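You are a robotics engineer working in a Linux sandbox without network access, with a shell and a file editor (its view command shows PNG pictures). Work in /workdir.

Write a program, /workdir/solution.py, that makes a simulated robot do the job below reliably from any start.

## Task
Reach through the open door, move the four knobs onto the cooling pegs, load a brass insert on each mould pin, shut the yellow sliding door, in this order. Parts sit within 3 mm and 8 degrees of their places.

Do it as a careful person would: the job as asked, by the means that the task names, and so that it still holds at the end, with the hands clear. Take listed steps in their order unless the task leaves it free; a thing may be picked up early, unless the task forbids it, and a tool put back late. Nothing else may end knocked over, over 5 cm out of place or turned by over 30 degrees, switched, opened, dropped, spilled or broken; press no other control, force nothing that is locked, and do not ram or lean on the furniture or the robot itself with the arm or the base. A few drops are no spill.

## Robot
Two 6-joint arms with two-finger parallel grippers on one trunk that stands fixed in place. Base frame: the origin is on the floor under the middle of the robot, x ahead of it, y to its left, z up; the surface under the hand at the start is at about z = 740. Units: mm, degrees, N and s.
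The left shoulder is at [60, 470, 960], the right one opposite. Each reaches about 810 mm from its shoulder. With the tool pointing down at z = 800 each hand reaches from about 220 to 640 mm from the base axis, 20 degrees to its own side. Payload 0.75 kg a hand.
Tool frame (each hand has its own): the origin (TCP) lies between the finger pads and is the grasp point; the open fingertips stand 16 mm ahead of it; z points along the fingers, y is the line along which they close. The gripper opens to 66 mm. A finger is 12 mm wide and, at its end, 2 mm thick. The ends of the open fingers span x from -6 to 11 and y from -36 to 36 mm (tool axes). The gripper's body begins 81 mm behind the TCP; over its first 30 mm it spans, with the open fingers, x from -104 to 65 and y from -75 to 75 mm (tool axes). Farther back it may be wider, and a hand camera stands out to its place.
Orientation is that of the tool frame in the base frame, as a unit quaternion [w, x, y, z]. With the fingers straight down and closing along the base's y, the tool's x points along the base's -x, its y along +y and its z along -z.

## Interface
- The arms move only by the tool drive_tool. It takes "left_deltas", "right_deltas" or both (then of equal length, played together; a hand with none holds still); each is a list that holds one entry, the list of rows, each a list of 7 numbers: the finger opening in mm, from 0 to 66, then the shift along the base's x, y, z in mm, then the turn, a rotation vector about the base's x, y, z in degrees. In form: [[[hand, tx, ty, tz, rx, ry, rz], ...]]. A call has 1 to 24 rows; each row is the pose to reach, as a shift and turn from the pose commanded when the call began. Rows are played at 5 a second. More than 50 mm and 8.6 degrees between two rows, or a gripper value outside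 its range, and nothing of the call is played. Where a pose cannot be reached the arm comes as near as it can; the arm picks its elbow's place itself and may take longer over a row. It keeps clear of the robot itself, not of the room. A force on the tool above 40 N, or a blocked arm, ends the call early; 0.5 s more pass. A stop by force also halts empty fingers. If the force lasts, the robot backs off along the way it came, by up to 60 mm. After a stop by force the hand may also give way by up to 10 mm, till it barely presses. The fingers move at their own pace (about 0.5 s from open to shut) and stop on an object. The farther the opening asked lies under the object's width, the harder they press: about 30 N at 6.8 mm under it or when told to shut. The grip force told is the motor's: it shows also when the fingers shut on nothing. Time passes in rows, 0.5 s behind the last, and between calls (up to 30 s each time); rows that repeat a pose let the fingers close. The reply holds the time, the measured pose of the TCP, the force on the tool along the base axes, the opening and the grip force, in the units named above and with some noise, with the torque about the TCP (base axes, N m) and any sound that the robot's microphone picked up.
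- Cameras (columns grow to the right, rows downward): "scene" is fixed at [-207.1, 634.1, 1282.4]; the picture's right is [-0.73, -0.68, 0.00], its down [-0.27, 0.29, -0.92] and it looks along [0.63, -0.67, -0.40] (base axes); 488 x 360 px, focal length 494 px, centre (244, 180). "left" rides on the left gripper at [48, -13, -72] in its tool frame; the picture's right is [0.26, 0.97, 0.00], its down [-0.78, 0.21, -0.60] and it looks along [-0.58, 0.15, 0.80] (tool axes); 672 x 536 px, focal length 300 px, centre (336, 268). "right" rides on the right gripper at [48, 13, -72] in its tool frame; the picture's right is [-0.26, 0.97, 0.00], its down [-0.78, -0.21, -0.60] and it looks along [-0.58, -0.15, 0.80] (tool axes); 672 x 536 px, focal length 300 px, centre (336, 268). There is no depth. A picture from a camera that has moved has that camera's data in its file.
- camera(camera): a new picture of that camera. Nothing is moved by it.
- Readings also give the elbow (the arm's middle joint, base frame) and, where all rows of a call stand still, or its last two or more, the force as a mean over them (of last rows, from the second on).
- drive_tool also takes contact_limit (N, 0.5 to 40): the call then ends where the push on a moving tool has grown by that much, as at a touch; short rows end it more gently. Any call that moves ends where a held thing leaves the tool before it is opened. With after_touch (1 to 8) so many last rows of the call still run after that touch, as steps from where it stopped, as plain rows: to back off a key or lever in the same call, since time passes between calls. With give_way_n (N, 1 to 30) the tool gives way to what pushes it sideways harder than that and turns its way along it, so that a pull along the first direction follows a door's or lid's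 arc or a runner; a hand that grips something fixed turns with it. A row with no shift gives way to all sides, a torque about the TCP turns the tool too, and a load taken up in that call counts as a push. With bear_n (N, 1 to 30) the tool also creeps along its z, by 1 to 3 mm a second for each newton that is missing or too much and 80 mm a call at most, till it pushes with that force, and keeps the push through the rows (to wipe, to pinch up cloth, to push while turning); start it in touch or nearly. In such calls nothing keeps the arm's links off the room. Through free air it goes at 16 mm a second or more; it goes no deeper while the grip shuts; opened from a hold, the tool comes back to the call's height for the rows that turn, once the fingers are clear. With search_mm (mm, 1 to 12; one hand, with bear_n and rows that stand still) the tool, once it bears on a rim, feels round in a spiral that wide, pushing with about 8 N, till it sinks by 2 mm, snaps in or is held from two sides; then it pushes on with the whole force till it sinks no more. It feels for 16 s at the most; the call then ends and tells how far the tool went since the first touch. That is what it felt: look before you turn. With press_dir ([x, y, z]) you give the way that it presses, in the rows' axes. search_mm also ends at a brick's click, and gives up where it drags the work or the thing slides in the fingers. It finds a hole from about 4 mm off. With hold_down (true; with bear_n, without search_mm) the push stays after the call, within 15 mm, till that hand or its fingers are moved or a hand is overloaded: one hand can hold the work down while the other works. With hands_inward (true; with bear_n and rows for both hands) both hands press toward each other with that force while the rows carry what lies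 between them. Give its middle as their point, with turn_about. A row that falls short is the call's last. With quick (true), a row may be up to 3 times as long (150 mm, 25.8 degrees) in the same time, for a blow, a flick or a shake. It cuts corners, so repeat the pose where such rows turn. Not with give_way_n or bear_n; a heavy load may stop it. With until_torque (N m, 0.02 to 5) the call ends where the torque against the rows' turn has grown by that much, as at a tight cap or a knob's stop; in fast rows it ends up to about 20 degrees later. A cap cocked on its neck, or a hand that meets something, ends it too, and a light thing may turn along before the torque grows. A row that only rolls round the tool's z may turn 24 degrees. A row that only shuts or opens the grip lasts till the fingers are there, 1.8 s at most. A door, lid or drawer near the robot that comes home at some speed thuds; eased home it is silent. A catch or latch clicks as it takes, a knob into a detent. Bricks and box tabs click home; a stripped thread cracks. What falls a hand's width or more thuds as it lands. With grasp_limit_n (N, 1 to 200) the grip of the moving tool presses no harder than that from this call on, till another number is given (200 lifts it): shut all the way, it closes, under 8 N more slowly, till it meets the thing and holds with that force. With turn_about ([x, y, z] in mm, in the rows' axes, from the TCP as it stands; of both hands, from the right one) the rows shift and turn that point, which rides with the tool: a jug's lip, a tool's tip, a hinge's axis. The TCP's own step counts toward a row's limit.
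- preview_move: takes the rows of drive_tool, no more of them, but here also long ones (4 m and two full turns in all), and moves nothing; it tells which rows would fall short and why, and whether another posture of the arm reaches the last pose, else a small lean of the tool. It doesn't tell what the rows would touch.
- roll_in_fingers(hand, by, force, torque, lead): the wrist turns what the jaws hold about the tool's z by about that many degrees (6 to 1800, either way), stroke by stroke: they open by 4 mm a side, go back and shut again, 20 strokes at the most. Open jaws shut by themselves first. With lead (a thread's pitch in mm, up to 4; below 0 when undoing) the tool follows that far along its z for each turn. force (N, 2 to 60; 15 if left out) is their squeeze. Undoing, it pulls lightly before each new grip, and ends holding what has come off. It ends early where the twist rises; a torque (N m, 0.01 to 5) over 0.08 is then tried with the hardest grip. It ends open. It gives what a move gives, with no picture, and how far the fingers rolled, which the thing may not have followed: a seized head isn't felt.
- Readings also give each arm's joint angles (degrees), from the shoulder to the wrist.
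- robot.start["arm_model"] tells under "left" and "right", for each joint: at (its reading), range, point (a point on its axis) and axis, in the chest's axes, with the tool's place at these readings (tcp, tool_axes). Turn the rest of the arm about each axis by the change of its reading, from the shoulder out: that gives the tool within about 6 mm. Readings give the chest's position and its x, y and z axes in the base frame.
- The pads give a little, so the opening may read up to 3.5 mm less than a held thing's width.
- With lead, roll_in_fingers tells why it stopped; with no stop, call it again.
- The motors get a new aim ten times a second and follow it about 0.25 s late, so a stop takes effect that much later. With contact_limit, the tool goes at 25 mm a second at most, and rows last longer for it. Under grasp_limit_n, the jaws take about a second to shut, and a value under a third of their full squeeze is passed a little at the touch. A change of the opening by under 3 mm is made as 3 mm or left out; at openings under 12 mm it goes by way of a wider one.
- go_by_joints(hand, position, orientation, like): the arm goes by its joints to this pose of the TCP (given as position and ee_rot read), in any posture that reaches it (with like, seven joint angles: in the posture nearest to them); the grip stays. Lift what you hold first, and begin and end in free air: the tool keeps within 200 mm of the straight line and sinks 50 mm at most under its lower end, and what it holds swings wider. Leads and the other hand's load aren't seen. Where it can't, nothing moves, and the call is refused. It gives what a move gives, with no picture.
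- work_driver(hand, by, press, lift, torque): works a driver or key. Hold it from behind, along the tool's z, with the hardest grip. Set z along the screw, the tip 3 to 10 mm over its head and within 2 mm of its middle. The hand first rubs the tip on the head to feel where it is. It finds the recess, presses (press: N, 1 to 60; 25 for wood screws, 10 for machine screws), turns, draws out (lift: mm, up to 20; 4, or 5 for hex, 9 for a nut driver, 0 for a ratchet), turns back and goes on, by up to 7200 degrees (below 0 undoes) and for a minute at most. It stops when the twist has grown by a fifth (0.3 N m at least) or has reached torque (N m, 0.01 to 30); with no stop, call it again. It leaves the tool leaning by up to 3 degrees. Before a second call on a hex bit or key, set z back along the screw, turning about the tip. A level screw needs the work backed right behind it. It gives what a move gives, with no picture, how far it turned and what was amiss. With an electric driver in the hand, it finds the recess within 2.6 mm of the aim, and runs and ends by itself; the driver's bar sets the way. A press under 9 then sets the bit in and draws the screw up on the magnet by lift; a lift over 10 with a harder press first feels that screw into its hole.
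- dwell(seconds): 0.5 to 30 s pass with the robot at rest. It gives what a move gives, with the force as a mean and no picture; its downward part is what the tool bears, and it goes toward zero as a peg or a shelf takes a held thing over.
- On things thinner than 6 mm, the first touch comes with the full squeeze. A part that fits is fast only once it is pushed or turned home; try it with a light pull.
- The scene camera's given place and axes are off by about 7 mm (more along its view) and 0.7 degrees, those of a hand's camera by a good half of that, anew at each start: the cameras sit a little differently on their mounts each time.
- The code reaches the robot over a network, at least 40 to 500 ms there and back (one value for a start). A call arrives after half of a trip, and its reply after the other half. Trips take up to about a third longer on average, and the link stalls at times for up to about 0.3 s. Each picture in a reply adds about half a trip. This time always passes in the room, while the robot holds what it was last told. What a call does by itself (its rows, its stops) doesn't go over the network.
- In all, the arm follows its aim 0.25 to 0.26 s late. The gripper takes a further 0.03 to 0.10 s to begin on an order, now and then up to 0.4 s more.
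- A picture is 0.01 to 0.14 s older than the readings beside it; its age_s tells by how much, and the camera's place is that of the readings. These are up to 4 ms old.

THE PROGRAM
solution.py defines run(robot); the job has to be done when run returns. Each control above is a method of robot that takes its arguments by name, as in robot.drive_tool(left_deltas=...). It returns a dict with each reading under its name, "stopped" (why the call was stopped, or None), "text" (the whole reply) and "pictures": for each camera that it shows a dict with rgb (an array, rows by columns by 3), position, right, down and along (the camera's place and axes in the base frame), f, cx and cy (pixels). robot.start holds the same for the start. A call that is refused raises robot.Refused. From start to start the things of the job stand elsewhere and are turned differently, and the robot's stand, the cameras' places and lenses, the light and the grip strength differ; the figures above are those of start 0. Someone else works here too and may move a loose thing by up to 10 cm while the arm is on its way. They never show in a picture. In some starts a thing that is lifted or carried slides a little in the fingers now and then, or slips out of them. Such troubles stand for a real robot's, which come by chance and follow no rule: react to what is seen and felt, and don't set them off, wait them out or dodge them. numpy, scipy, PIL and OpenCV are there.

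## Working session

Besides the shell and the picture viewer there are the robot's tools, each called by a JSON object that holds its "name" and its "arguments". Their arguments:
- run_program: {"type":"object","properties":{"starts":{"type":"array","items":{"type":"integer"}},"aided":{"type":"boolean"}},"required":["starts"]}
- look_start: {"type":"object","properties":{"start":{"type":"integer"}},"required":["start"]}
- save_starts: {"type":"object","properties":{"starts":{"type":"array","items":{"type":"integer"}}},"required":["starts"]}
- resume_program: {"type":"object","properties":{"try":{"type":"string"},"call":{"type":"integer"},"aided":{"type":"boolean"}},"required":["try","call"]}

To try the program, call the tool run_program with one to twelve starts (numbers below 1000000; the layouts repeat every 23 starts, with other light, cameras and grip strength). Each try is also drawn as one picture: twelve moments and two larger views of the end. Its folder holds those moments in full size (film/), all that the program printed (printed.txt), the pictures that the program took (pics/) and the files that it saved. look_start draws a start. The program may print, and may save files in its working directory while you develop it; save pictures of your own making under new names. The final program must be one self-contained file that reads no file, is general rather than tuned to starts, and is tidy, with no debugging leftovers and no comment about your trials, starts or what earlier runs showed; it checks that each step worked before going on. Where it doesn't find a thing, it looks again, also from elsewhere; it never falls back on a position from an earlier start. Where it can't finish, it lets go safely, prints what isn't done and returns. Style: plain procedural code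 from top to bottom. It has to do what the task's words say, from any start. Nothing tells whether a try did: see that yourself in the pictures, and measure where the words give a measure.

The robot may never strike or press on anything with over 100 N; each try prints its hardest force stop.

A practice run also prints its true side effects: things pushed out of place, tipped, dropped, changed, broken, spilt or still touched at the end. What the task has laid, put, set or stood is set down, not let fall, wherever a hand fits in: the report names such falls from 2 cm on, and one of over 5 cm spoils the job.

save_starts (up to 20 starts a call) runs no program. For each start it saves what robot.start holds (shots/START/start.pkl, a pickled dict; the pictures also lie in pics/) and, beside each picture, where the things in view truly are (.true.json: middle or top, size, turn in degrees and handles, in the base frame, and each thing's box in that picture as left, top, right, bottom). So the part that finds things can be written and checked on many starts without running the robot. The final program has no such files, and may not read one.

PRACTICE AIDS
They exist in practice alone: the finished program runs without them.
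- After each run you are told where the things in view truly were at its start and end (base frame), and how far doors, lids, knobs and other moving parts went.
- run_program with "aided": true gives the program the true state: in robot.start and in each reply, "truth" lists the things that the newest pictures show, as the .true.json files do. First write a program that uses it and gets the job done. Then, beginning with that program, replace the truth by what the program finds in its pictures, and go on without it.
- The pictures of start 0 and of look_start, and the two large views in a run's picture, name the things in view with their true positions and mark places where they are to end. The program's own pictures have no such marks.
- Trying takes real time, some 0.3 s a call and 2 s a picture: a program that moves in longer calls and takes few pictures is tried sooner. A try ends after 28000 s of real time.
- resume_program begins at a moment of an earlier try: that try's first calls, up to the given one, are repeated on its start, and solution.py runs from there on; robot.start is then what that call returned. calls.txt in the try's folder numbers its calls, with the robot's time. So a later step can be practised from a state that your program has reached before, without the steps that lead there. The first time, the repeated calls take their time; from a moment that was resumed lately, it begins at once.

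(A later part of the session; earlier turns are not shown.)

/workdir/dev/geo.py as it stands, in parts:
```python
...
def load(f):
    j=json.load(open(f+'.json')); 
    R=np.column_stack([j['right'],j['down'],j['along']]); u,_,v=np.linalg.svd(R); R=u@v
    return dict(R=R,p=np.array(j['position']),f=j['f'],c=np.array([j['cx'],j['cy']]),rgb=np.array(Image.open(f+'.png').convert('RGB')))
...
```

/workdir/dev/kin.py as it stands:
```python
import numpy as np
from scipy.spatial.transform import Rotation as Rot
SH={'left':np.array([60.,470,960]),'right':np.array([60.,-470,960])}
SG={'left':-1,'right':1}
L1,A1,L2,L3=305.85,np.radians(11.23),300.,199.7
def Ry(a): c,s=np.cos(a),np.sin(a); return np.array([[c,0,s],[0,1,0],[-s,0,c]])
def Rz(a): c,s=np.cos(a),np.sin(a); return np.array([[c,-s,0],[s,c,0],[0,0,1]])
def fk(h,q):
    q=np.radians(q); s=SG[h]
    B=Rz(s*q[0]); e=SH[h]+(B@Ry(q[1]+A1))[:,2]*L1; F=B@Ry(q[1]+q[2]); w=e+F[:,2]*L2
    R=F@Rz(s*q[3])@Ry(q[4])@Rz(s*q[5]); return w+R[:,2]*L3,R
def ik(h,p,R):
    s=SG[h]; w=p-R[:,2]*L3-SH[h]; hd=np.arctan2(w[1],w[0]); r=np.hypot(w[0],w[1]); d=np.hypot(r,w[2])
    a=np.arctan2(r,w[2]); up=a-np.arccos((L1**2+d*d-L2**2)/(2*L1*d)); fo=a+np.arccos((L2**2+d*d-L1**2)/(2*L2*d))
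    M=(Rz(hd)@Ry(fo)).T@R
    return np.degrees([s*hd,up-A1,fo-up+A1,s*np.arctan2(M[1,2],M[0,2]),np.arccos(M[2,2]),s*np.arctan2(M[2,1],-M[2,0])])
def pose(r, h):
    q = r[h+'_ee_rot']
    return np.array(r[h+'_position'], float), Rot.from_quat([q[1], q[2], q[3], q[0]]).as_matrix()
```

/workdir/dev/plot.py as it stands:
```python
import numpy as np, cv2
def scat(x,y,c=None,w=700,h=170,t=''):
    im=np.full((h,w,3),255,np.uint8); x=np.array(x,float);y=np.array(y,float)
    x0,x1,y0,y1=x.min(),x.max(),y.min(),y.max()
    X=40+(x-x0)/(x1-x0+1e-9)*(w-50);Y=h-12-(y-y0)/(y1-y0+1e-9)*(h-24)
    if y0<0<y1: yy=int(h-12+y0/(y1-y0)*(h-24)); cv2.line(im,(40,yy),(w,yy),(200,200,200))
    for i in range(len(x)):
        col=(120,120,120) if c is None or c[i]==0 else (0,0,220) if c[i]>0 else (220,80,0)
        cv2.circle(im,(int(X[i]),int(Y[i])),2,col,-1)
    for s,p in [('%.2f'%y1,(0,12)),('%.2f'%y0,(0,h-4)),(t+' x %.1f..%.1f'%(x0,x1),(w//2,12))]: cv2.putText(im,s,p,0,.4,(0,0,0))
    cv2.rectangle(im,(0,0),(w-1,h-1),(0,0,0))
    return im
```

View /workdir/pics/p.png

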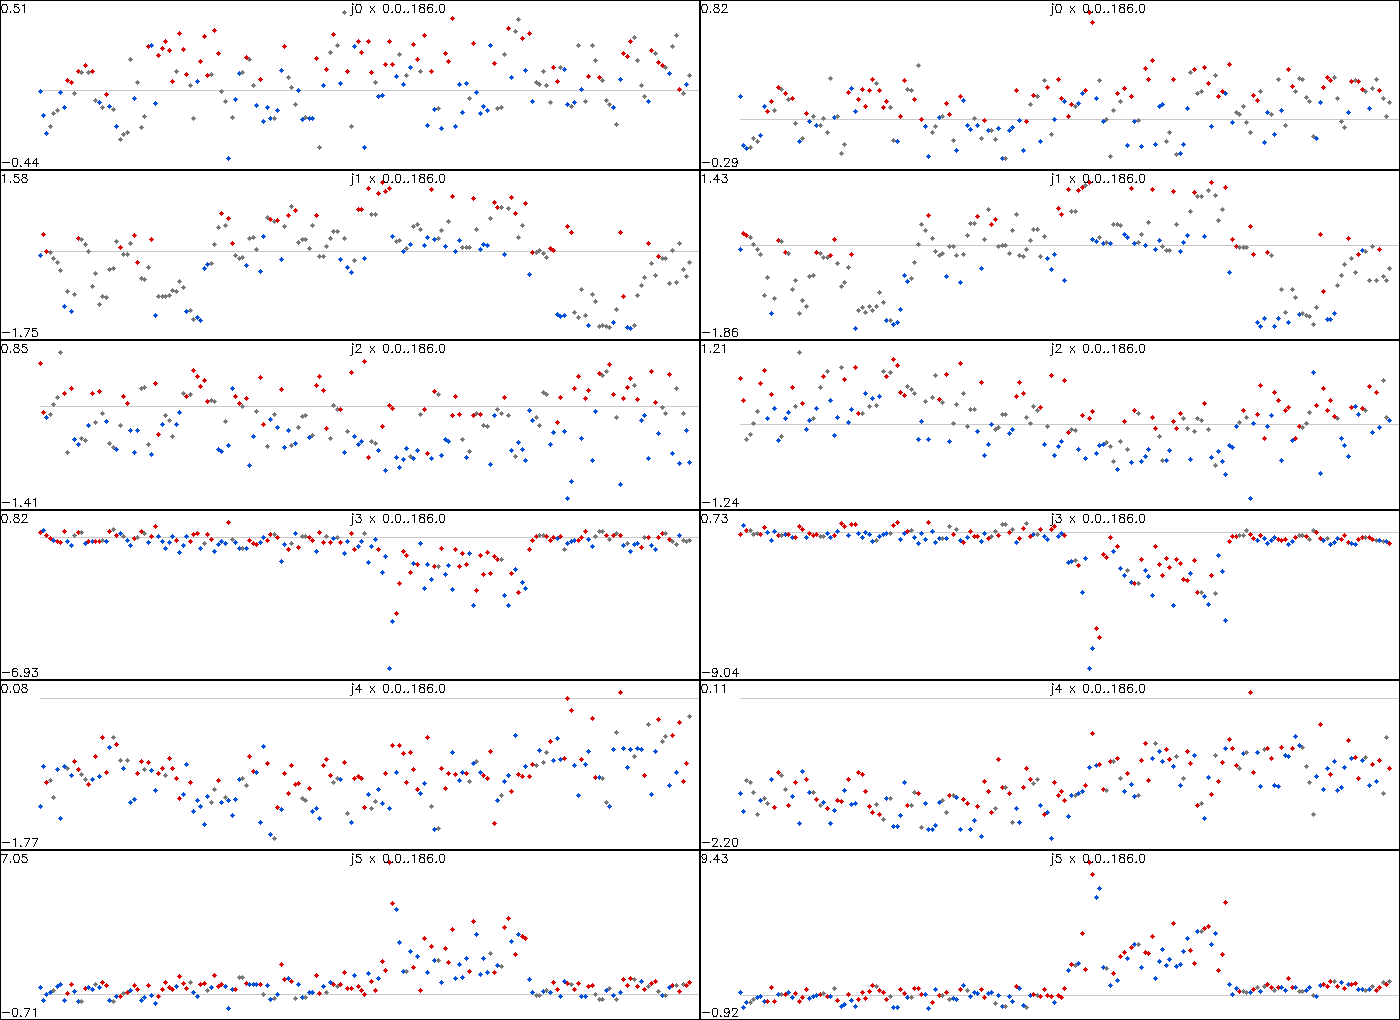

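```bash
cd /workdir/dev; cat > t3.py <<'E'
from kin import *
import pickle,sys
np.set_printoptions(precision=2,suppress=True,linewidth=200,sign=' ',floatmode='fixed')
L=pickle.load(open(f'../runs/005_start0/log.pkl','rb'))
cmd={h:[pose(L[0]['r'],h)[0],pose(L[0]['r'],h)[1]] for h in SH}
prev={h:ik(h,*pose(L[0]['r'],h)) for h in SH};pc=dict(prev);t=0
for i,e in enumerate(L[1:48]):
    h=e['h']; cmd[h]=[cmd[h][0]+e['d'],Rot.from_rotvec(e['w'],degrees=True).as_matrix()@cmd[h][1]]
    qc=ik(h,*cmd[h]); q=ik(h,*pose(e['r'],h))
    print(i,e['hold'],'%.1f'%(e['r']['time_s']-t),'dc',(qc-pc[h])[[0,1,2,4]],'dq',(q-prev[h])[[0,1,2,4]],'e',(qc-q)[[0,1,2,4]],e['r'][h+'_wrist_force'])
    prev[h]=q;pc[h]=qc;t=e['r']['time_s']
print(L[2]['r']['text'][-300:])
E
python3 t3.py
```

```text
0 1 2.5 dc [-20.42 -34.80  55.84 -21.90] dq [-20.78 -35.25  55.57 -21.17] e [ 0.36  0.45  0.27 -0.73] [3.4, 2.4, 1.5]
1 1 2.7 dc [ -9.92  13.86   7.65 -50.46] dq [-10.12  13.17   8.41 -50.55] e [ 0.19  0.69 -0.76  0.09] [0.6, -0.7, 1.4]
2 2 1.4 dc [-0.30  0.69 -0.59  0.46] dq [-0.19  1.08 -0.53  0.68] e [ 0.08  0.29 -0.82 -0.14] [-4.3, 5.1, -0.8]
3 3 1.7 dc [ 0.00  0.00  0.00  0.00] dq [-0.04  0.02 -0.04 -0.03] e [ 0.12  0.27 -0.78 -0.10] [-4.7, 4.5, -0.3]
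4 0 1.1 dc [ 0.07 -0.14  0.13 -0.11] dq [-0.02  0.00 -0.03  0.10] e [ 0.20  0.13 -0.62 -0.31] [-4.2, 4.8, -0.4]
5 0 1.0 dc [-0.03 -0.10  0.19 -0.33] dq [-0.05 -0.01  0.09 -0.68] e [ 0.22  0.03 -0.52  0.04] [2.3, -3.1, 1.1]
6 0 1.1 dc [-0.23 -0.09  0.69 -0.98] dq [-0.35  0.10 -0.02 -0.35] e [ 0.34 -0.15  0.20 -0.59] [1.3, -2.8, 2.0]
7 0 1.3 dc [-2.18 -0.98  2.69 -0.04] dq [-2.09 -0.13  3.31 -0.64] e [ 0.25 -1.00 -0.42  0.01] [5.0, -5.8, -1.8]
8 0 1.0 dc [ 1.20  0.38 -1.02 -0.11] dq [ 1.03  0.03 -0.11 -0.11] e [ 0.42 -0.66 -1.34  0.01] [0.2, -0.1, -1.3]
9 0 1.0 dc [ 1.45 -1.06  1.49 -0.96] dq [ 1.47 -0.63  0.52 -0.95] e [ 0.40 -1.08 -0.37 -0.01] [5.8, -6.6, -1.9]
10 2 1.6 dc [-0.08  0.38 -1.08  0.67] dq [-0.01 -0.01 -0.29  0.50] e [ 0.33 -0.69 -1.16  0.16] [-0.6, 1.5, -2.8]
11 2 1.4 dc [ 0.37  2.00 -3.24  1.48] dq [ 0.23  0.72 -3.15  1.61] e [ 0.47  0.59 -1.25  0.03] [-5.2, 4.8, -1.0]
12 3 1.6 dc [ 0.00  0.00  0.00  0.00] dq [ 0.01  0.03 -0.09  0.06] e [ 0.47  0.56 -1.15 -0.03] [-3.9, 6.2, 0.8]
13 2 1.5 dc [ 0.40 -0.09 -0.10 -0.11] dq [ 0.35  0.00 -0.06 -0.08] e [ 0.52  0.47 -1.19 -0.07] [-4.2, 5.5, -0.8]
14 0 1.0 dc [-0.10 -0.07 -0.25  0.45] dq [-0.05  0.10 -0.48  0.51] e [ 0.47  0.29 -0.96 -0.13] [-5.6, 6.2, -0.9]
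15 2 1.5 dc [ 0.64 -0.86  0.70 -1.31] dq [ 0.63 -0.05  0.17 -1.34] e [ 0.49 -0.52 -0.42 -0.10] [2.7, -3.8, -0.3]
16 0 1.0 dc [-0.23  0.25 -0.42  0.56] dq [-0.03 -0.05  0.04  0.26] e [ 0.29 -0.22 -0.88  0.20] [1.8, -0.4, -1.5]
17 0 1.0 dc [-0.38 -0.74  1.03 -1.26] dq [-0.37 -0.02  0.55 -1.00] e [ 0.28 -0.93 -0.41 -0.06] [4.5, -6.4, 0.9]
18 2 1.5 dc [-0.09  0.22 -0.48  0.70] dq [-0.06  0.04 -0.12  0.19] e [ 0.25 -0.75 -0.77  0.46] [1.4, -3.2, -1.3]
19 2 1.5 dc [ 1.71 -0.01 -2.31  1.97] dq [ 1.63 -0.04 -2.13  2.35] e [ 0.32 -0.71 -0.94  0.08] [-1.8, 2.6, -2.8]
20 2 1.5 dc [-1.85  0.54 -0.26 -0.62] dq [-1.78 -0.05  0.04 -0.84] e [ 0.25 -0.13 -1.24  0.30] [-0.3, 0.3, -0.4]
21 3 1.6 dc [ 0.00  0.00  0.00  0.00] dq [ 0.02 -0.03  0.05 -0.12] e [ 0.23 -0.09 -1.29  0.42] [0.2, 0.0, -0.1]
22 2 1.5 dc [-0.24  0.72 -0.44  0.53] dq [-0.13  0.10 -0.40  0.61] e [ 0.12  0.52 -1.33  0.33] [-4.1, 5.3, -1.0]
23 0 1.0 dc [-0.07  0.02  0.34 -0.12] dq [ 0.01  0.17 -0.02  0.07] e [ 0.03  0.38 -0.96  0.14] [-4.2, 5.0, -0.1]
24 2 1.5 dc [-0.02 -0.18  0.63 -0.42] dq [-0.05 -0.02  0.18 -0.31] e [ 0.06  0.22 -0.51  0.03] [1.5, -2.5, 0.8]
25 0 1.0 dc [-0.09  0.03  0.10  0.07] dq [-0.11  0.04  0.21 -0.04] e [ 0.08  0.22 -0.61  0.14] [1.7, -2.3, 1.8]
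26 2 1.5 dc [ 0.45  0.25 -1.00 -0.94] dq [-0.03 -0.00 -0.60 -0.40] e [ 0.56  0.48 -1.01 -0.40] [-5.1, 5.4, -0.3]
27 0 1.0 dc [-0.97  1.57 -1.84 -1.89] dq [-0.70  1.39 -1.44 -1.97] e [ 0.29  0.66 -1.41 -0.32] [-5.3, 5.7, -1.2]
28 2 1.5 dc [ 0.04 -0.48  0.08  2.37] dq [-0.06  0.13 -0.26  2.04] e [ 0.39  0.05 -1.07  0.00] [-3.5, 5.2, -1.3]
29 0 1.1 dc [-0.37 -0.49  0.83  0.31] dq [-0.09 -0.08  0.12  0.26] e [ 0.11 -0.36 -0.36  0.05] [2.9, -3.7, -0.1]
30 3 1.6 dc [ 0.00  0.00  0.00  0.00] dq [-0.07  0.01 -0.02  0.11] e [ 0.18 -0.37 -0.35 -0.05] [2.5, -2.8, -0.6]
31 2 1.5 dc [ 0.71  0.32 -0.99  1.84] dq [ 0.26  0.03 -0.08  1.71] e [ 0.64 -0.08 -1.26  0.08] [-3.0, 2.9, -2.2]
32 0 1.1 dc [-3.22  1.66 -0.53 -1.73] dq [-3.23  1.09 -0.47 -1.45] e [ 0.65  0.49 -1.32 -0.19] [-5.0, 6.0, -0.8]
33 2 1.5 dc [-1.34 -4.68  7.63 -5.35] dq [-0.99 -2.87  6.41 -4.92] e [ 0.30 -1.32 -0.09 -0.62] [7.0, -6.8, -0.4]
34 2 1.4 dc [ 0.86  0.34 -0.69  1.42] dq [ 0.55 -0.11  0.14  1.11] e [ 0.60 -0.86 -0.93 -0.31] [-1.1, 1.3, -3.8]
35 0 1.2 dc [ 0.98  0.09 -0.06  0.47] dq [ 0.94  0.07 -0.18  0.34] e [ 0.64 -0.83 -0.80 -0.18] [-0.1, -0.1, -2.7]
36 2 1.5 dc [ 0.71 -0.05  0.16  0.06] dq [ 0.67 -0.07  0.05  0.09] e [ 0.68 -0.82 -0.69 -0.21] [0.4, -0.2, -1.7]
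37 2 1.4 dc [ 0.53  0.08 -0.21  0.56] dq [ 0.59  0.02 -0.10  0.30] e [ 0.63 -0.76 -0.80  0.05] [1.5, -0.6, -2.2]
38 0 1.1 dc [ 0.49  0.03 -0.15  0.15] dq [ 0.70 -0.09  0.11  0.23] e [ 0.42 -0.64 -1.06 -0.04] [-0.5, 0.8, -2.5]
39 3 1.6 dc [ 0.00  0.00  0.00  0.00] dq [-0.07  0.01 -0.19  0.13] e [ 0.49 -0.65 -0.87 -0.17] [0.2, 1.1, -1.6]
40 2 1.5 dc [ 0.55  0.24 -0.51  0.45] dq [ 0.31 -0.00 -0.66  0.66] e [ 0.73 -0.41 -0.72 -0.38] [-2.5, 2.9, -1.3]
41 0 1.1 dc [ 0.40 -0.19  0.39 -0.05] dq [ 0.50 -0.06  0.10 -0.13] e [ 0.62 -0.55 -0.43 -0.30] [0.7, -0.7, -0.3]
42 2 1.5 dc [ 0.43 -0.72  1.38 -0.36] dq [ 0.59 -0.18  1.43 -0.76] e [ 0.46 -1.09 -0.48  0.10] [6.6, -7.0, -1.2]
43 0 1.0 dc [-0.04 -0.01  0.07  0.02] dq [ 0.04 -0.02  0.05  0.24] e [ 0.39 -1.08 -0.45 -0.12] [2.7, -3.3, -1.5]
44 0 1.1 dc [-0.23 -0.32  1.65 -1.67] dq [-0.03 -0.11  1.25 -1.27] e [ 0.18 -1.29 -0.05 -0.53] [4.9, -6.5, -0.9]
45 0 1.0 dc [-1.66 -0.58  2.28 -1.92] dq [-1.91 -0.55  2.26 -1.86] e [ 0.44 -1.32 -0.04 -0.58] [6.4, -6.4, -2.1]
46 0 1.2 dc [ 2.31 -0.75 -0.02 -0.74] dq [ 2.18 -0.74  0.19 -0.85] e [ 0.56 -1.33 -0.25 -0.48] [3.6, -3.7, -2.0]
finger_gap: 66.0
right_finger_force: 0.1
right_joint angles: [39.1, -25.7, 0.0, 126.0, 0.2, 79.7, 38.9]
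right_elbow: [1.1, -518.0, 1255.8]
left joints allow a turn about the tool's z of: [180.0, -170.0]
chest position: [0.0, 0.1, 960.0]
chest axes: [[1.0, 0.0, 0.0], [0.0, 1.0, 0.0], [0.0, 0.0, 1.0]]
```

```bash
cd /workdir/dev; cat > base1.py <<'E'
import pickle
PLAY=np.array([0.15,0.8,0.45,0.2,0.25,0.2])
class S: pass
LOG=[]
def init(robot):
    S.r=robot.start; S.grip={'left':66.,'right':66.}; S.robot=robot; S.u={h:np.zeros(6) for h in SH}
    LOG.append(dict(kind='start',r=robot.start))
def orient(yaw, tilt):
    a, t = np.radians([yaw, tilt])
    z = np.array([np.sin(t)*np.cos(a), np.sin(t)*np.sin(a), -np.cos(t)])
    y = np.array([-np.sin(a), np.cos(a), 0.0])
    return np.column_stack([np.cross(y, z), y, z])
def step(h,p,R,speed=30,**kw):
    p0,R0=pose(S.r,h); q0=ik(h,p0,R0); q1=ik(h,p,R); dq=q1-q0; u=S.u[h]
    want=np.where(abs(dq)>0.04,np.sign(dq)*PLAY,u)
    pa,Ra=fk(h,q0+u); pb,Rb=fk(h,q1+want)
    d=pb-pa; w=Rot.from_matrix(Rb@Ra.T).as_rotvec(degrees=True)
    n=int(min(23,max(2,np.ceil(np.linalg.norm(d)/speed),np.ceil(np.linalg.norm(w)/6))))
    rows=[[S.grip[h],*map(float,d*(i+1)/n),*map(float,w*(i+1)/n)] for i in range(n)]
    S.r=S.robot.drive_tool(**{h+'_deltas':[rows+[rows[-1]]]},**kw)
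    q=ik(h,*pose(S.r,h)); un=np.clip(want+q1-q,-PLAY,PLAY)
    S.u[h]=np.where(abs(q-q0)>0.3,np.sign(q-q0)*PLAY,un)
    LOG.append(dict(kind='step',h=h,q0=q0,q1=q1,q=q,u=u,want=want,r=S.r))
    return pose(S.r,h)[0]-p
def move(h,p,R,tol=3,n=4,**kw):
    es=[]
    for i in range(n):
        e=step(h,np.array(p,float),R,**kw); es.append(round(float(np.linalg.norm(e)),1))
        if es[-1]<tol or S.r['stopped']: break
    print(h,np.round(p),es,S.r['stopped'])
def look(h,tag=''):
    r=S.robot.camera(camera=h)
    LOG.append(dict(kind='pic',h=h,tag=tag,pic=r['pictures'][h],r=S.r,truth=r.get('truth')))
    return r
def grip(h,g,**kw):
    S.grip[h]=float(g); S.r=S.robot.drive_tool(**{h+'_deltas':[[[float(g),0,0,0,0,0,0]]*3]},**kw)
def save():
    pickle.dump(LOG,open('log.pkl','wb'))
def heading(h,p): return np.degrees(np.arctan2(p[1]-SH[h][1],p[0]-SH[h][0]))
def nat(h,p,tilt,dy=0): return np.array(p,float),orient(heading(h,p)+dy,tilt)
E
cat > e3.py <<'E'
def run(robot):
    init(robot)
    d=[t for t in robot.start['truth'] if 'door' in t['name']][0]['centre']
    M=np.array([d[0]+81,d[1]-383.5,0])
    move('right',*nat('right',[240,-300,1000],0))
    for h,sg in [('left',1),('right',-1)]:
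        o=-sg*-1
        move(h,*nat(h,M+[-170,sg*130,980],0,sg*30)); look(h,'high')
        move(h,*nat(h,M+[-110,sg*70,940],10,sg*25),tol=.6,n=6); look(h,'mould')
        move(h,*nat(h,M+[-50,sg*45,930],20,sg*10),tol=.6,n=6); look(h,'mould')
        move(h,*nat(h,M+[-42,sg*43,895],25,0),tol=.6,n=6); look(h,'mould')
        move(h,*nat(h,M+[-42,sg*43,890],25,0),tol=.6,n=6)
        move(h,*nat(h,M+[-40,sg*41,890],25,0),tol=.6,n=6)
        move(h,*nat(h,M+[-10,0,910],38,sg*5),tol=.6,n=6); look(h,'mould')
        move(h,*nat(h,M+[-110,sg*60,920],35,sg*20),tol=.6,n=6); look(h,'mould')
        move(h,*nat(h,M+[-150,sg*60,920],0,sg*40)); look(h,'mould')
        if h=='left':
            move(h,*nat(h,M+[-190,20,880],0,20)); look(h,'table')
            move(h,*nat(h,M+[-190,-20,820],25,0),tol=.6,n=6); look(h,'table')
            move(h,*nat(h,M+[-190,150,830],0,40),tol=.6,n=6); look(h,'table')
            for g in [44,16,0,66]: grip(h,g); look(h,'fingers')
            move(h,*nat(h,M+[-210,280,900],0,10)); look(h,'table')
            move(h,*nat(h,[230,300,1000],0,0)); look(h,'table')
        else:
            move(h,*nat(h,M+[-170,-170,900],0,-40)); look(h,'table')
            move(h,*nat(h,M+[-170,-110,820],0,-40),tol=.6,n=6); look(h,'table')
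            move(h,*nat(h,M+[-170,-130,810],20,-20),tol=.6,n=6); look(h,'table')
            for g in [44,16,0,66]: grip(h,g); look(h,'fingers')
            move(h,*nat(h,M+[-170,-50,830],25,0),tol=.6,n=6); look(h,'table')
            move(h,*nat(h,M+[-170,-50,880],0,-20)); look(h,'table')
    save()
E
cat kin.py base1.py e3.py > ../solution.py
```

```text
(no output)
```

{"name": "run_program", "arguments": {"starts": [6,1,4], "aided": true}}

```text
start 6: the program ran to its end; ended at 186 s after 158 calls; force stops 0; side effects: none; picture: runs/006_start6/film.png
truly, at the start (base frame, mm): fluted knob middle [458.0, 14.0, 849.0], turned -97.0 degrees; brass insert middle [355.0, 304.0, 749.0], turned 125.0 degrees; fluted knob middle [433.0, -54.0, 849.0], turned -90.0 degrees; brass insert middle [327.0, 183.0, 749.0], turned 99.0 degrees; fluted knob middle [517.0, 33.0, 849.0], turned -90.0 degrees; brass insert middle [348.0, 149.0, 749.0], turned 170.0 degrees; fluted knob middle [517.0, -54.0, 849.0], turned -90.0 degrees; brass insert middle [346.0, 59.0, 749.0], turned -19.0 degrees; yellow sliding door middle [394.0, 373.0, 1003.0], slid to 395.0 (shut 0.0, open 395.0)
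truly, at the end (base frame, mm): fluted knob middle [458.0, 14.0, 849.0], turned -97.0 degrees; brass insert middle [355.0, 304.0, 749.0], turned 125.0 degrees; fluted knob middle [433.0, -54.0, 849.0], turned -90.0 degrees; brass insert middle [327.0, 183.0, 749.0], turned 99.0 degrees; fluted knob middle [517.0, 33.0, 849.0], turned -90.0 degrees; brass insert middle [348.0, 149.0, 749.0], turned 170.0 degrees; fluted knob middle [517.0, -54.0, 849.0], turned -90.0 degrees; brass insert middle [346.0, 59.0, 749.0], turned -19.0 degrees; yellow sliding door middle [394.0, 373.0, 1003.0], slid to 395.0 (shut 0.0, open 395.0)
truly, parts that move: yellow sliding door slides from 0 (shut) to 395 (open) mm: 395 at the start, 394.9 to 395 on the way, 395 at the end
right [ 240. -300. 1000.] [5.5, 4.6, 4.7, 5.3] None
left [305. 120. 980.] [3.6, 1.6] None
left [365.  60. 940.] [2.8, 1.1, 0.5] None
left [425.  34. 930.] [2.9, 2.4, 1.2, 1.9, 1.4, 1.4] None
left [433.  32. 895.] [3.8, 2.4, 1.4, 2.5, 0.9, 4.3] None
left [433.  32. 890.] [2.7, 1.1, 1.8, 2.5, 2.3, 2.2] None
left [435.  30. 890.] [0.8, 0.6, 1.0, 1.4, 1.3, 1.5] None
left [465. -10. 910.] [3.3, 2.2, 1.0, 0.7, 1.1, 4.2] None
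left [365.  50. 920.] [4.2, 0.6, 1.2, 0.5] None
left [325.  50. 920.] [0.8] None
left [285.  10. 880.] [0.9] None
left [285. -30. 820.] [2.5, 2.3, 1.4, 2.3, 1.6, 0.7] None
left [285. 140. 830.] [7.1, 3.4, 2.6, 3.2, 2.2, 1.0] None
left [265. 270. 900.] [3.2, 3.8, 3.1, 3.1] None
left [ 230.  300. 1000.] [9.0, 2.5] None
right [ 305. -140.  980.] [3.0, 1.0] None
right [365. -80. 940.] [1.6, 0.4] None
right [425. -56. 930.] [2.7, 0.9, 3.1, 1.2, 2.5, 1.4] None
right [433. -54. 895.] [1.2, 0.4] None
right [433. -54. 890.] [1.3, 0.9, 2.6, 1.8, 0.9, 1.1] None
right [435. -52. 890.] [2.0, 2.5, 3.7, 2.7, 1.3, 1.1] None
right [465. -10. 910.] [1.5, 2.8, 1.7, 2.1, 0.4] None
right [365. -70. 920.] [7.7, 1.5, 0.8, 1.7, 1.6, 1.7] None
right [325. -70. 920.] [1.5] None
right [ 305. -180.  900.] [2.5] None
right [ 305. -120.  820.] [2.5, 2.2, 1.3, 1.7, 1.1, 1.2] None
right [ 305. -140.  810.] [1.8, 1.4, 1.3, 1.8, 2.7, 1.6] None
right [305. -60. 830.] [3.0, 2.0, 1.0, 0.8, 0.3] None
right [305. -60. 880.] [2.7] None

start 1: the program ran to its end; ended at 190 s after 163 calls; force stops 0; side effects: none; picture: runs/006_start1/film.png
truly, at the start (base frame, mm): fluted knob middle [433.0, 134.0, 849.0], turned -90.0 degrees; brass insert middle [319.0, 289.0, 749.0], turned 60.0 degrees; fluted knob middle [439.0, 72.0, 849.0], turned -88.0 degrees; brass insert middle [282.0, 216.0, 761.0], turned -149.0 degrees; fluted knob middle [517.0, 134.0, 849.0], turned -90.0 degrees; brass insert middle [350.0, 374.0, 749.0], turned 70.0 degrees; fluted knob middle [517.0, 47.0, 849.0], turned -90.0 degrees; brass insert middle [271.0, 307.0, 761.0], turned 175.0 degrees; yellow sliding door middle [394.0, 473.0, 1003.0], slid to 395.0 (shut 0.0, open 395.0)
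truly, at the end (base frame, mm): fluted knob middle [433.0, 134.0, 849.0], turned -90.0 degrees; brass insert middle [319.0, 289.0, 749.0], turned 60.0 degrees; fluted knob middle [439.0, 72.0, 849.0], turned -88.0 degrees; brass insert middle [282.0, 216.0, 761.0], turned -149.0 degrees; fluted knob middle [517.0, 134.0, 849.0], turned -90.0 degrees; brass insert middle [350.0, 374.0, 749.0], turned 70.0 degrees; fluted knob middle [517.0, 47.0, 849.0], turned -90.0 degrees; brass insert middle [271.0, 307.0, 761.0], turned 175.0 degrees; yellow sliding door middle [394.0, 473.0, 1003.0], slid to 394.1 (shut 0.0, open 395.0)
truly, parts that move: yellow sliding door slides from 0 (shut) to 395 (open) mm: 395 at the start, 394.1 to 395 on the way, 394.1 at the end
right [ 240. -300. 1000.] [7.3, 3.2, 2.8] None
left [305. 220. 980.] [2.5] None
left [365. 160. 940.] [3.4, 2.6, 1.5, 1.2, 2.0, 1.4] None
left [425. 134. 930.] [2.5, 1.7, 0.4] None
left [433. 132. 895.] [2.0, 1.3, 1.6, 1.9, 0.9, 0.9] None
left [433. 132. 890.] [1.3, 1.0, 1.7, 1.4, 1.3, 2.3] None
left [435. 130. 890.] [1.9, 1.0, 1.7, 1.1, 3.1, 3.5] None
left [465.  90. 910.] [2.3, 2.2, 1.8, 1.1, 3.7, 3.1] None
left [365. 150. 920.] [4.1, 1.3, 2.8, 3.8, 3.7, 2.9] None
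left [325. 150. 920.] [2.1] None
left [285. 110. 880.] [2.6] None
left [285.  70. 820.] [1.3, 2.3, 0.7, 1.0, 1.5, 0.7] None
left [285. 240. 830.] [5.8, 3.5, 2.6, 2.3, 2.3, 1.2] None
left [265. 370. 900.] [3.7, 1.7] None
left [ 230.  300. 1000.] [2.6] None
right [305. -40. 980.] [15.0, 2.2] None
right [365.  20. 940.] [5.6, 5.8, 6.0, 0.8, 1.0, 0.6] None
right [425.  44. 930.] [2.7, 6.5, 2.0, 5.5, 1.6, 2.1] None
right [433.  46. 895.] [5.0, 2.9, 0.8, 0.7, 2.3, 8.0] None
right [433.  46. 890.] [3.5, 2.8, 2.6, 4.2, 5.1, 5.8] None
right [435.  48. 890.] [2.1, 2.8, 1.8, 7.3, 2.1, 1.9] None
right [465.  90. 910.] [2.6, 1.4, 0.7, 1.5, 2.1, 5.1] None
right [365.  30. 920.] [6.9, 3.5, 2.2, 1.0, 2.6, 1.8] None
right [325.  30. 920.] [2.5] None
right [305. -80. 900.] [4.0, 0.7] None
right [305. -20. 820.] [3.4, 2.1, 1.5, 2.3, 1.6, 1.6] None
right [305. -40. 810.] [3.4, 1.5, 1.9, 3.6, 0.7, 1.9] None
right [305.  40. 830.] [4.5, 1.5, 0.4] None
right [305.  40. 880.] [1.2] None

start 4: the program crashed; ended at 9 s after 7 calls; force stops 0; side effects: none; picture: runs/006_start4/film.png
truly, at the start (base frame, mm): fluted knob middle [509.0, -71.0, 849.0], turned -94.0 degrees; brass insert middle [406.0, 36.0, 749.0], turned 45.0 degrees; fluted knob middle [483.0, -153.0, 849.0], turned -90.0 degrees; brass insert middle [388.0, -146.0, 749.0], turned 57.0 degrees; fluted knob middle [567.0, -66.0, 849.0], turned -90.0 degrees; brass insert middle [308.0, 83.0, 761.0], turned -49.0 degrees; fluted knob middle [567.0, -153.0, 849.0], turned -90.0 degrees; brass insert middle [305.0, 216.0, 749.0], turned -94.0 degrees; yellow sliding door middle [444.0, 273.0, 1003.0], slid to 395.0 (shut 0.0, open 395.0)
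truly, at the end (base frame, mm): fluted knob middle [509.0, -71.0, 849.0], turned -94.0 degrees; brass insert middle [406.0, 36.0, 749.0], turned 45.0 degrees; fluted knob middle [483.0, -153.0, 849.0], turned -90.0 degrees; brass insert middle [388.0, -146.0, 749.0], turned 57.0 degrees; fluted knob middle [567.0, -66.0, 849.0], turned -90.0 degrees; brass insert middle [308.0, 83.0, 761.0], turned -49.0 degrees; fluted knob middle [567.0, -153.0, 849.0], turned -90.0 degrees; brass insert middle [305.0, 216.0, 749.0], turned -94.0 degrees; yellow sliding door middle [444.0, 273.0, 1003.0], slid to 395.0 (shut 0.0, open 395.0)
truly, parts that move: yellow sliding door slides from 0 (shut) to 395 (open) mm: 395 at the start, 395 to 395 on the way, 395 at the end
right [ 240. -300. 1000.] [3.2, 3.5, 3.3, 2.4] None
left [355.  20. 980.] [5.2, 2.0] None
solution.py:14: RuntimeWarning: invalid value encountered in arccos
  a=np.arctan2(r,w[2]); up=a-np.arccos((L1**2+d*d-L2**2)/(2*L1*d)); fo=a+np.arccos((L2**2+d*d-L1**2)/(2*L2*d))
  r = _umath_linalg.det(a, signature=signature)
Traceback (most recent call last):
  File "solution.py", line 68, in run
    move(h,*nat(h,M+[-110,sg*70,940],10,sg*25),tol=.6,n=6); look(h,'mould')
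    ~~~~^^^^^^^^^^^^^^^^^^^^^^^^^^^^^^^^^^^^^^^^^^^^^^^^^^
  File "solution.py", line 47, in move
    e=step(h,np.array(p,float),R,**kw); es.append(round(float(np.linalg.norm(e)),1))
  File "solution.py", line 36, in step
    d=pb-pa; w=Rot.from_matrix(Rb@Ra.T).as_rotvec(degrees=True)
               ~~~~~~~~~~~~~~~^^^^^^^^^
  File "scipy/spatial/transform/_rotation.pyx", line 1159, in scipy.spatial.transform._rotation.Rotation.from_matrix
numpy.linalg.LinAlgError: SVD did not converge
```

```bash
cd /workdir/dev; cat > t4.py <<'E'
from kin import *
from plot import *
import pickle,sys
np.set_printoptions(precision=2,suppress=True,linewidth=200,sign=' ',floatmode='fixed')
X=[]
for s in [6,1]:
    L=[e for e in pickle.load(open(f'../runs/006_start{s}/log.pkl','rb')) if e['kind']=='step']
    for i,e in enumerate(L):
        dq=e['q1']-e['q0']
        if abs(dq).max()<1.5 : X.append(np.r_[dq,e['q']-e['q0'],e['want']-e['u']])
        if s==6 and 8<i<32: print(i,'want',dq[[0,1,2,4]],'cmd',(dq+e['want']-e['u'])[[0,1,2,4]],'got',(e['q']-e['q0'])[[0,1,2,4]],e['r'][e['h']+'_wrist_force'])
X=np.array(X)
cv2.imwrite('../pics/p.png',np.vstack([np.hstack([scat(X[:,j],X[:,6+j]-X[:,j],np.sign(X[:,12+j])*(abs(X[:,12+j])>.2),t='j%d overshoot vs want'%j,w=500,h=250) for j in js]) for js in [(0,1),(2,4)]]))
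E
python3 t4.py
```

```text
9 want [ -3.72   5.07  -4.76 -11.12] cmd [ -4.02   5.23  -5.00 -11.62] got [ -4.06   5.52  -5.10 -10.96] [-4.3, 5.9, -0.6]
10 want [ 0.34 -0.45  0.34 -0.16] cmd [ 0.64 -2.05  1.24 -0.16] got [ 0.51 -0.35  0.35 -0.37] [5.9, -7.4, -0.4]
11 want [-0.16 -0.10 -0.01  0.20] cmd [-0.46 -0.10 -0.01  0.70] got [-0.10 -0.12  0.15  0.25] [6.9, -7.4, -0.9]
12 want [-0.06  0.02 -0.16 -0.04] cmd [-0.06  0.02 -0.90 -0.50] got [-0.08 -0.16 -0.09 -0.18] [0.3, -0.1, -1.9]
13 want [ 0.02  0.18 -0.07  0.14] cmd [ 0.02  1.58 -0.07  0.50] got [-0.02 -0.00 -0.02  0.20] [-4.7, 5.6, -0.2]
14 want [ 0.04  0.18 -0.05 -0.06] cmd [ 0.28  0.18 -0.05 -0.50] got [ 0.02  0.13 -0.10 -0.25] [-3.5, 6.0, -0.9]
15 want [ -1.82   0.45   7.69 -13.29] cmd [ -2.12   0.45   8.54 -13.47] got [ -2.24   0.08   8.68 -13.92] [0.6, -1.5, 2.0]
16 want [ 0.43  0.37 -0.99  0.63] cmd [ 0.73  0.37 -1.89  1.13] got [ 0.62  0.38 -1.31  1.10] [-4.5, 5.8, 0.3]
17 want [-0.19 -0.01  0.32 -0.46] cmd [-0.49 -0.01  1.22 -0.96] got [-0.15  0.21  0.11 -0.60] [0.8, -1.4, 1.2]
18 want [-0.04 -0.22  0.21  0.13] cmd [-0.04 -1.60  0.21  0.63] got [-0.02  0.01  0.14  0.44] [4.1, -6.9, -1.4]
19 want [-0.02 -0.23  0.07 -0.31] cmd [-0.02 -0.23  0.07 -0.81] got [ 0.01 -0.15  0.12 -0.51] [4.8, -5.5, -2.1]
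20 want [-0.03 -0.08 -0.05  0.20] cmd [-0.03 -0.08 -0.90  0.70] got [-0.03  0.03 -1.03  1.11] [0.0, -0.2, -2.4]
21 want [-0.00  0.26  1.36 -1.66] cmd [-0.00  1.86  2.26 -2.16] got [-0.01  0.15  1.98 -2.15] [1.0, -0.5, 2.0]
22 want [ 0.01  0.10 -0.62  0.49] cmd [ 0.01  0.10 -1.52  0.99] got [ 0.01  0.12 -0.55  0.58] [-4.3, 5.5, -0.2]
23 want [ 0.00 -0.02 -0.08 -0.09] cmd [ 0.00 -0.02 -0.08 -0.59] got [ 0.02  0.19 -0.27 -0.42] [-3.0, 2.0, -0.1]
24 want [-0.02 -0.20  0.20  0.33] cmd [-0.02 -1.58  0.90  0.83] got [-0.12 -0.08  0.33  0.43] [5.1, -5.7, -2.0]
25 want [ 0.10 -0.12 -0.13 -0.10] cmd [ 0.30 -0.12 -1.03 -0.60] got [ 0.21 -0.20 -0.11 -0.60] [1.4, -1.9, -1.8]
26 want [-0.12  0.08 -0.02  0.49] cmd [-0.30  1.60 -0.02  0.99] got [-0.08  0.12 -0.55  1.40] [-4.2, 4.6, 0.0]
27 want [-0.05  0.49 -0.41 -0.50] cmd [-0.05  0.53 -0.41 -1.00] got [-0.19  0.39 -0.14 -0.94] [-3.9, 4.6, 0.0]
28 want [ 0.14  0.10 -0.27  0.44] cmd [ 0.30  0.10 -0.27  0.94] got [ 0.23  0.17 -0.48  0.92] [-4.7, 5.3, -0.7]
29 want [-0.09 -0.08  0.22 -0.48] cmd [-0.30 -1.60  1.12 -0.98] got [-0.07 -0.04  0.28 -0.79] [5.5, -5.0, -0.7]
30 want [-0.02 -0.04 -0.06  0.31] cmd [-0.02 -0.04 -0.90  0.81] got [-0.02  0.04  0.07  0.15] [0.3, -0.7, -3.0]
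31 want [ 0.00 -0.08 -0.14  0.16] cmd [ 0.00 -0.08 -0.14  0.16] got [-0.10 -0.08  0.05  0.03] [0.6, -0.8, -3.0]
```

View /workdir/pics/p.png

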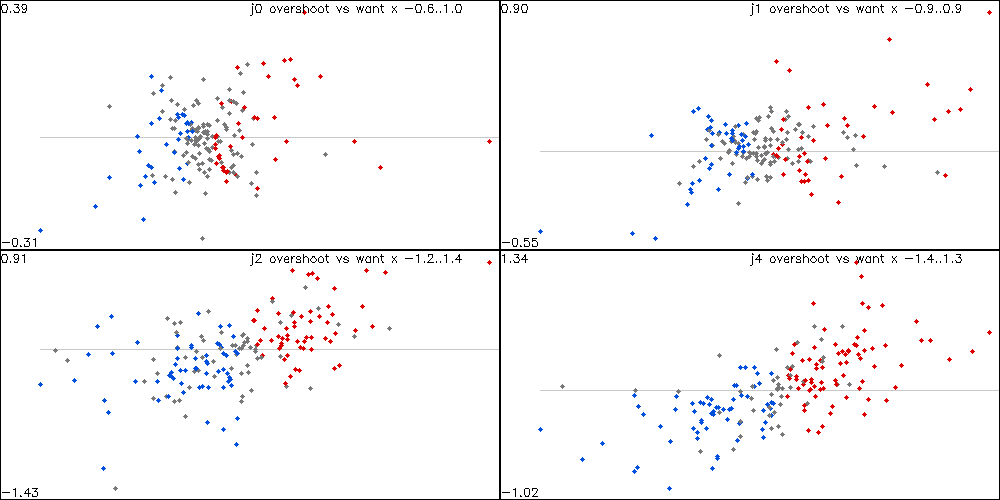

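```bash
cd /workdir/dev; cat > e4.py <<'E'
def run(robot):
    init(robot)
    move('right',*nat('right',[240,-300,1000],0))
    h='left'
    move(h,*nat(h,[330,80,960],20,0))
    move(h,*nat(h,[433,20,930],25,0))
    qc=ik(h,*pose(S.r,h))
    D=[]
    for j,st in [(0,.08),(1,.25),(2,.2),(3,.15),(4,.15),(5,.15)]:
        for sgn in [1]*7+[-1]*14+[1]*14+[-1]*7:
            qn=qc.copy(); qn[j]+=sgn*st
            pa,Ra=fk(h,qc); pb,Rb=fk(h,qn); d=pb-pa; w=Rot.from_matrix(Rb@Ra.T).as_rotvec(degrees=True); qc=qn
            S.r=robot.drive_tool(left_deltas=[[[66.,*map(float,d),*map(float,w)]]])
            D.append((j,qc,ik(h,*pose(S.r,h)),S.r))
    for i in range(12):
        S.r=robot.dwell(seconds=0.5); D.append((6,qc,ik(h,*pose(S.r,h)),S.r))
    pickle.dump(D,open('d.pkl','wb'))
E
cat kin.py base1.py e4.py > ../solution.py
```

```text
(no output)
```

{"name": "run_program", "arguments": {"starts": [6]}}

```text
start 6: the program ran to its end; ended at 253 s after 274 calls; force stops 0; side effects: none; picture: runs/007_start6/film.png
truly, at the start (base frame, mm): fluted knob middle [458.0, 14.0, 849.0], turned -97.0 degrees; brass insert middle [355.0, 304.0, 749.0], turned 125.0 degrees; fluted knob middle [433.0, -54.0, 849.0], turned -90.0 degrees; brass insert middle [327.0, 183.0, 749.0], turned 99.0 degrees; fluted knob middle [517.0, 33.0, 849.0], turned -90.0 degrees; brass insert middle [348.0, 149.0, 749.0], turned 170.0 degrees; fluted knob middle [517.0, -54.0, 849.0], turned -90.0 degrees; brass insert middle [346.0, 59.0, 749.0], turned -19.0 degrees; yellow sliding door middle [394.0, 373.0, 1003.0], slid to 395.0 (shut 0.0, open 395.0)
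truly, at the end (base frame, mm): fluted knob middle [458.0, 14.0, 849.0], turned -97.0 degrees; brass insert middle [355.0, 304.0, 749.0], turned 125.0 degrees; fluted knob middle [433.0, -54.0, 849.0], turned -90.0 degrees; brass insert middle [327.0, 183.0, 749.0], turned 99.0 degrees; fluted knob middle [517.0, 33.0, 849.0], turned -90.0 degrees; brass insert middle [348.0, 149.0, 749.0], turned 170.0 degrees; fluted knob middle [517.0, -54.0, 849.0], turned -90.0 degrees; brass insert middle [346.0, 59.0, 749.0], turned -19.0 degrees; yellow sliding door middle [394.0, 373.0, 1003.0], slid to 395.0 (shut 0.0, open 395.0); leaflet middle [477.0, -488.0, 873.0], turned -101.0 degrees
truly, parts that move: yellow sliding door slides from 0 (shut) to 395 (open) mm: 395 at the start, 395 to 395 on the way, 395 at the end
right [ 240. -300. 1000.] [5.5, 4.6, 4.7, 5.3] None
left [330.  80. 960.] [3.4, 4.4, 1.9] None
left [433.  20. 930.] [4.5, 3.0, 0.7] None
```

```bash
cd /workdir/dev; cat > t5.py <<'E'
from kin import *
from plot import *
import pickle,sys
np.set_printoptions(precision=2,suppress=True,linewidth=200,sign=' ',floatmode='fixed')
D=pickle.load(open('../runs/007_start6/d.pkl','rb'))
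ims=[]
for j in range(6):
    c=np.array([d[1] for d in D if d[0]==j]);q=np.array([d[2] for d in D if d[0]==j])
    ims.append(scat(c[:,j]-c[0,j],q[:,j]-c[0,j],np.sign(np.r_[1,np.diff(c[:,j])]),w=400,h=300,t='j%d'%j)); print(j,q.std(0))
for d in D[-12:]: print(d[2],d[3]['left_position'],d[3]['left_joint angles'])
cv2.imwrite('../pics/p.png',np.vstack([np.hstack(ims[:3]),np.hstack(ims[3:])]))
E
python3 t5.py
```

```text
0 [ 0.27  0.23  0.17  0.17  0.18  0.16]
1 [ 0.05  0.52  0.28  0.15  0.24  0.15]
2 [ 0.02  0.18  0.81  0.11  0.23  0.15]
3 [ 0.03  0.05  0.12  0.47  0.15  0.17]
4 [ 0.03  0.04  0.19  0.13  0.70  0.18]
5 [ 0.02  0.03  0.08  0.09  0.08  0.51]
[ 50.27  30.49  72.84   0.04  50.46   0.22] [433.0, 21.1, 939.9] [50.3, 30.5, 0.0, 72.8, -0.1, 50.6, 0.3]
[ 50.27  30.49  72.84   0.04  50.46   0.22] [433.0, 21.1, 939.9] [50.3, 30.5, 0.0, 72.8, -0.1, 50.6, 0.3]
[ 50.27  30.50  72.86   0.04  50.44   0.22] [433.0, 21.1, 939.8] [50.3, 30.5, 0.0, 72.8, -0.1, 50.5, 0.3]
[ 50.27  30.50  72.86   0.04  50.44   0.22] [433.0, 21.1, 939.8] [50.3, 30.5, 0.0, 72.8, -0.1, 50.5, 0.3]
[ 50.27  30.50  72.87   0.04  50.43   0.22] [433.0, 21.1, 939.7] [50.3, 30.5, 0.0, 72.8, -0.1, 50.5, 0.3]
[ 50.27  30.49  72.89   0.03  50.42   0.23] [432.9, 21.1, 939.7] [50.3, 30.5, 0.0, 72.8, -0.1, 50.5, 0.3]
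[ 50.27  30.49  72.90   0.03  50.40   0.23] [432.9, 21.1, 939.6] [50.3, 30.5, 0.0, 72.8, -0.1, 50.5, 0.3]
[ 50.27  30.49  72.90   0.03  50.40   0.23] [432.9, 21.1, 939.6] [50.3, 30.5, 0.0, 72.8, -0.1, 50.5, 0.3]
[ 50.27  30.49  72.90   0.03  50.40   0.23] [432.9, 21.1, 939.6] [50.3, 30.5, 0.0, 72.8, -0.1, 50.5, 0.3]
[ 50.29  30.51  72.92   0.03  50.37   0.25] [432.8, 21.0, 939.4] [50.3, 30.5, 0.0, 72.8, -0.1, 50.5, 0.3]
[ 50.29  30.51  72.92   0.03  50.37   0.25] [432.8, 21.0, 939.4] [50.3, 30.5, 0.0, 72.8, -0.1, 50.5, 0.3]
[ 50.29  30.51  72.92   0.03  50.37   0.25] [432.8, 21.0, 939.4] [50.3, 30.5, 0.0, 72.8, -0.1, 50.5, 0.3]
```

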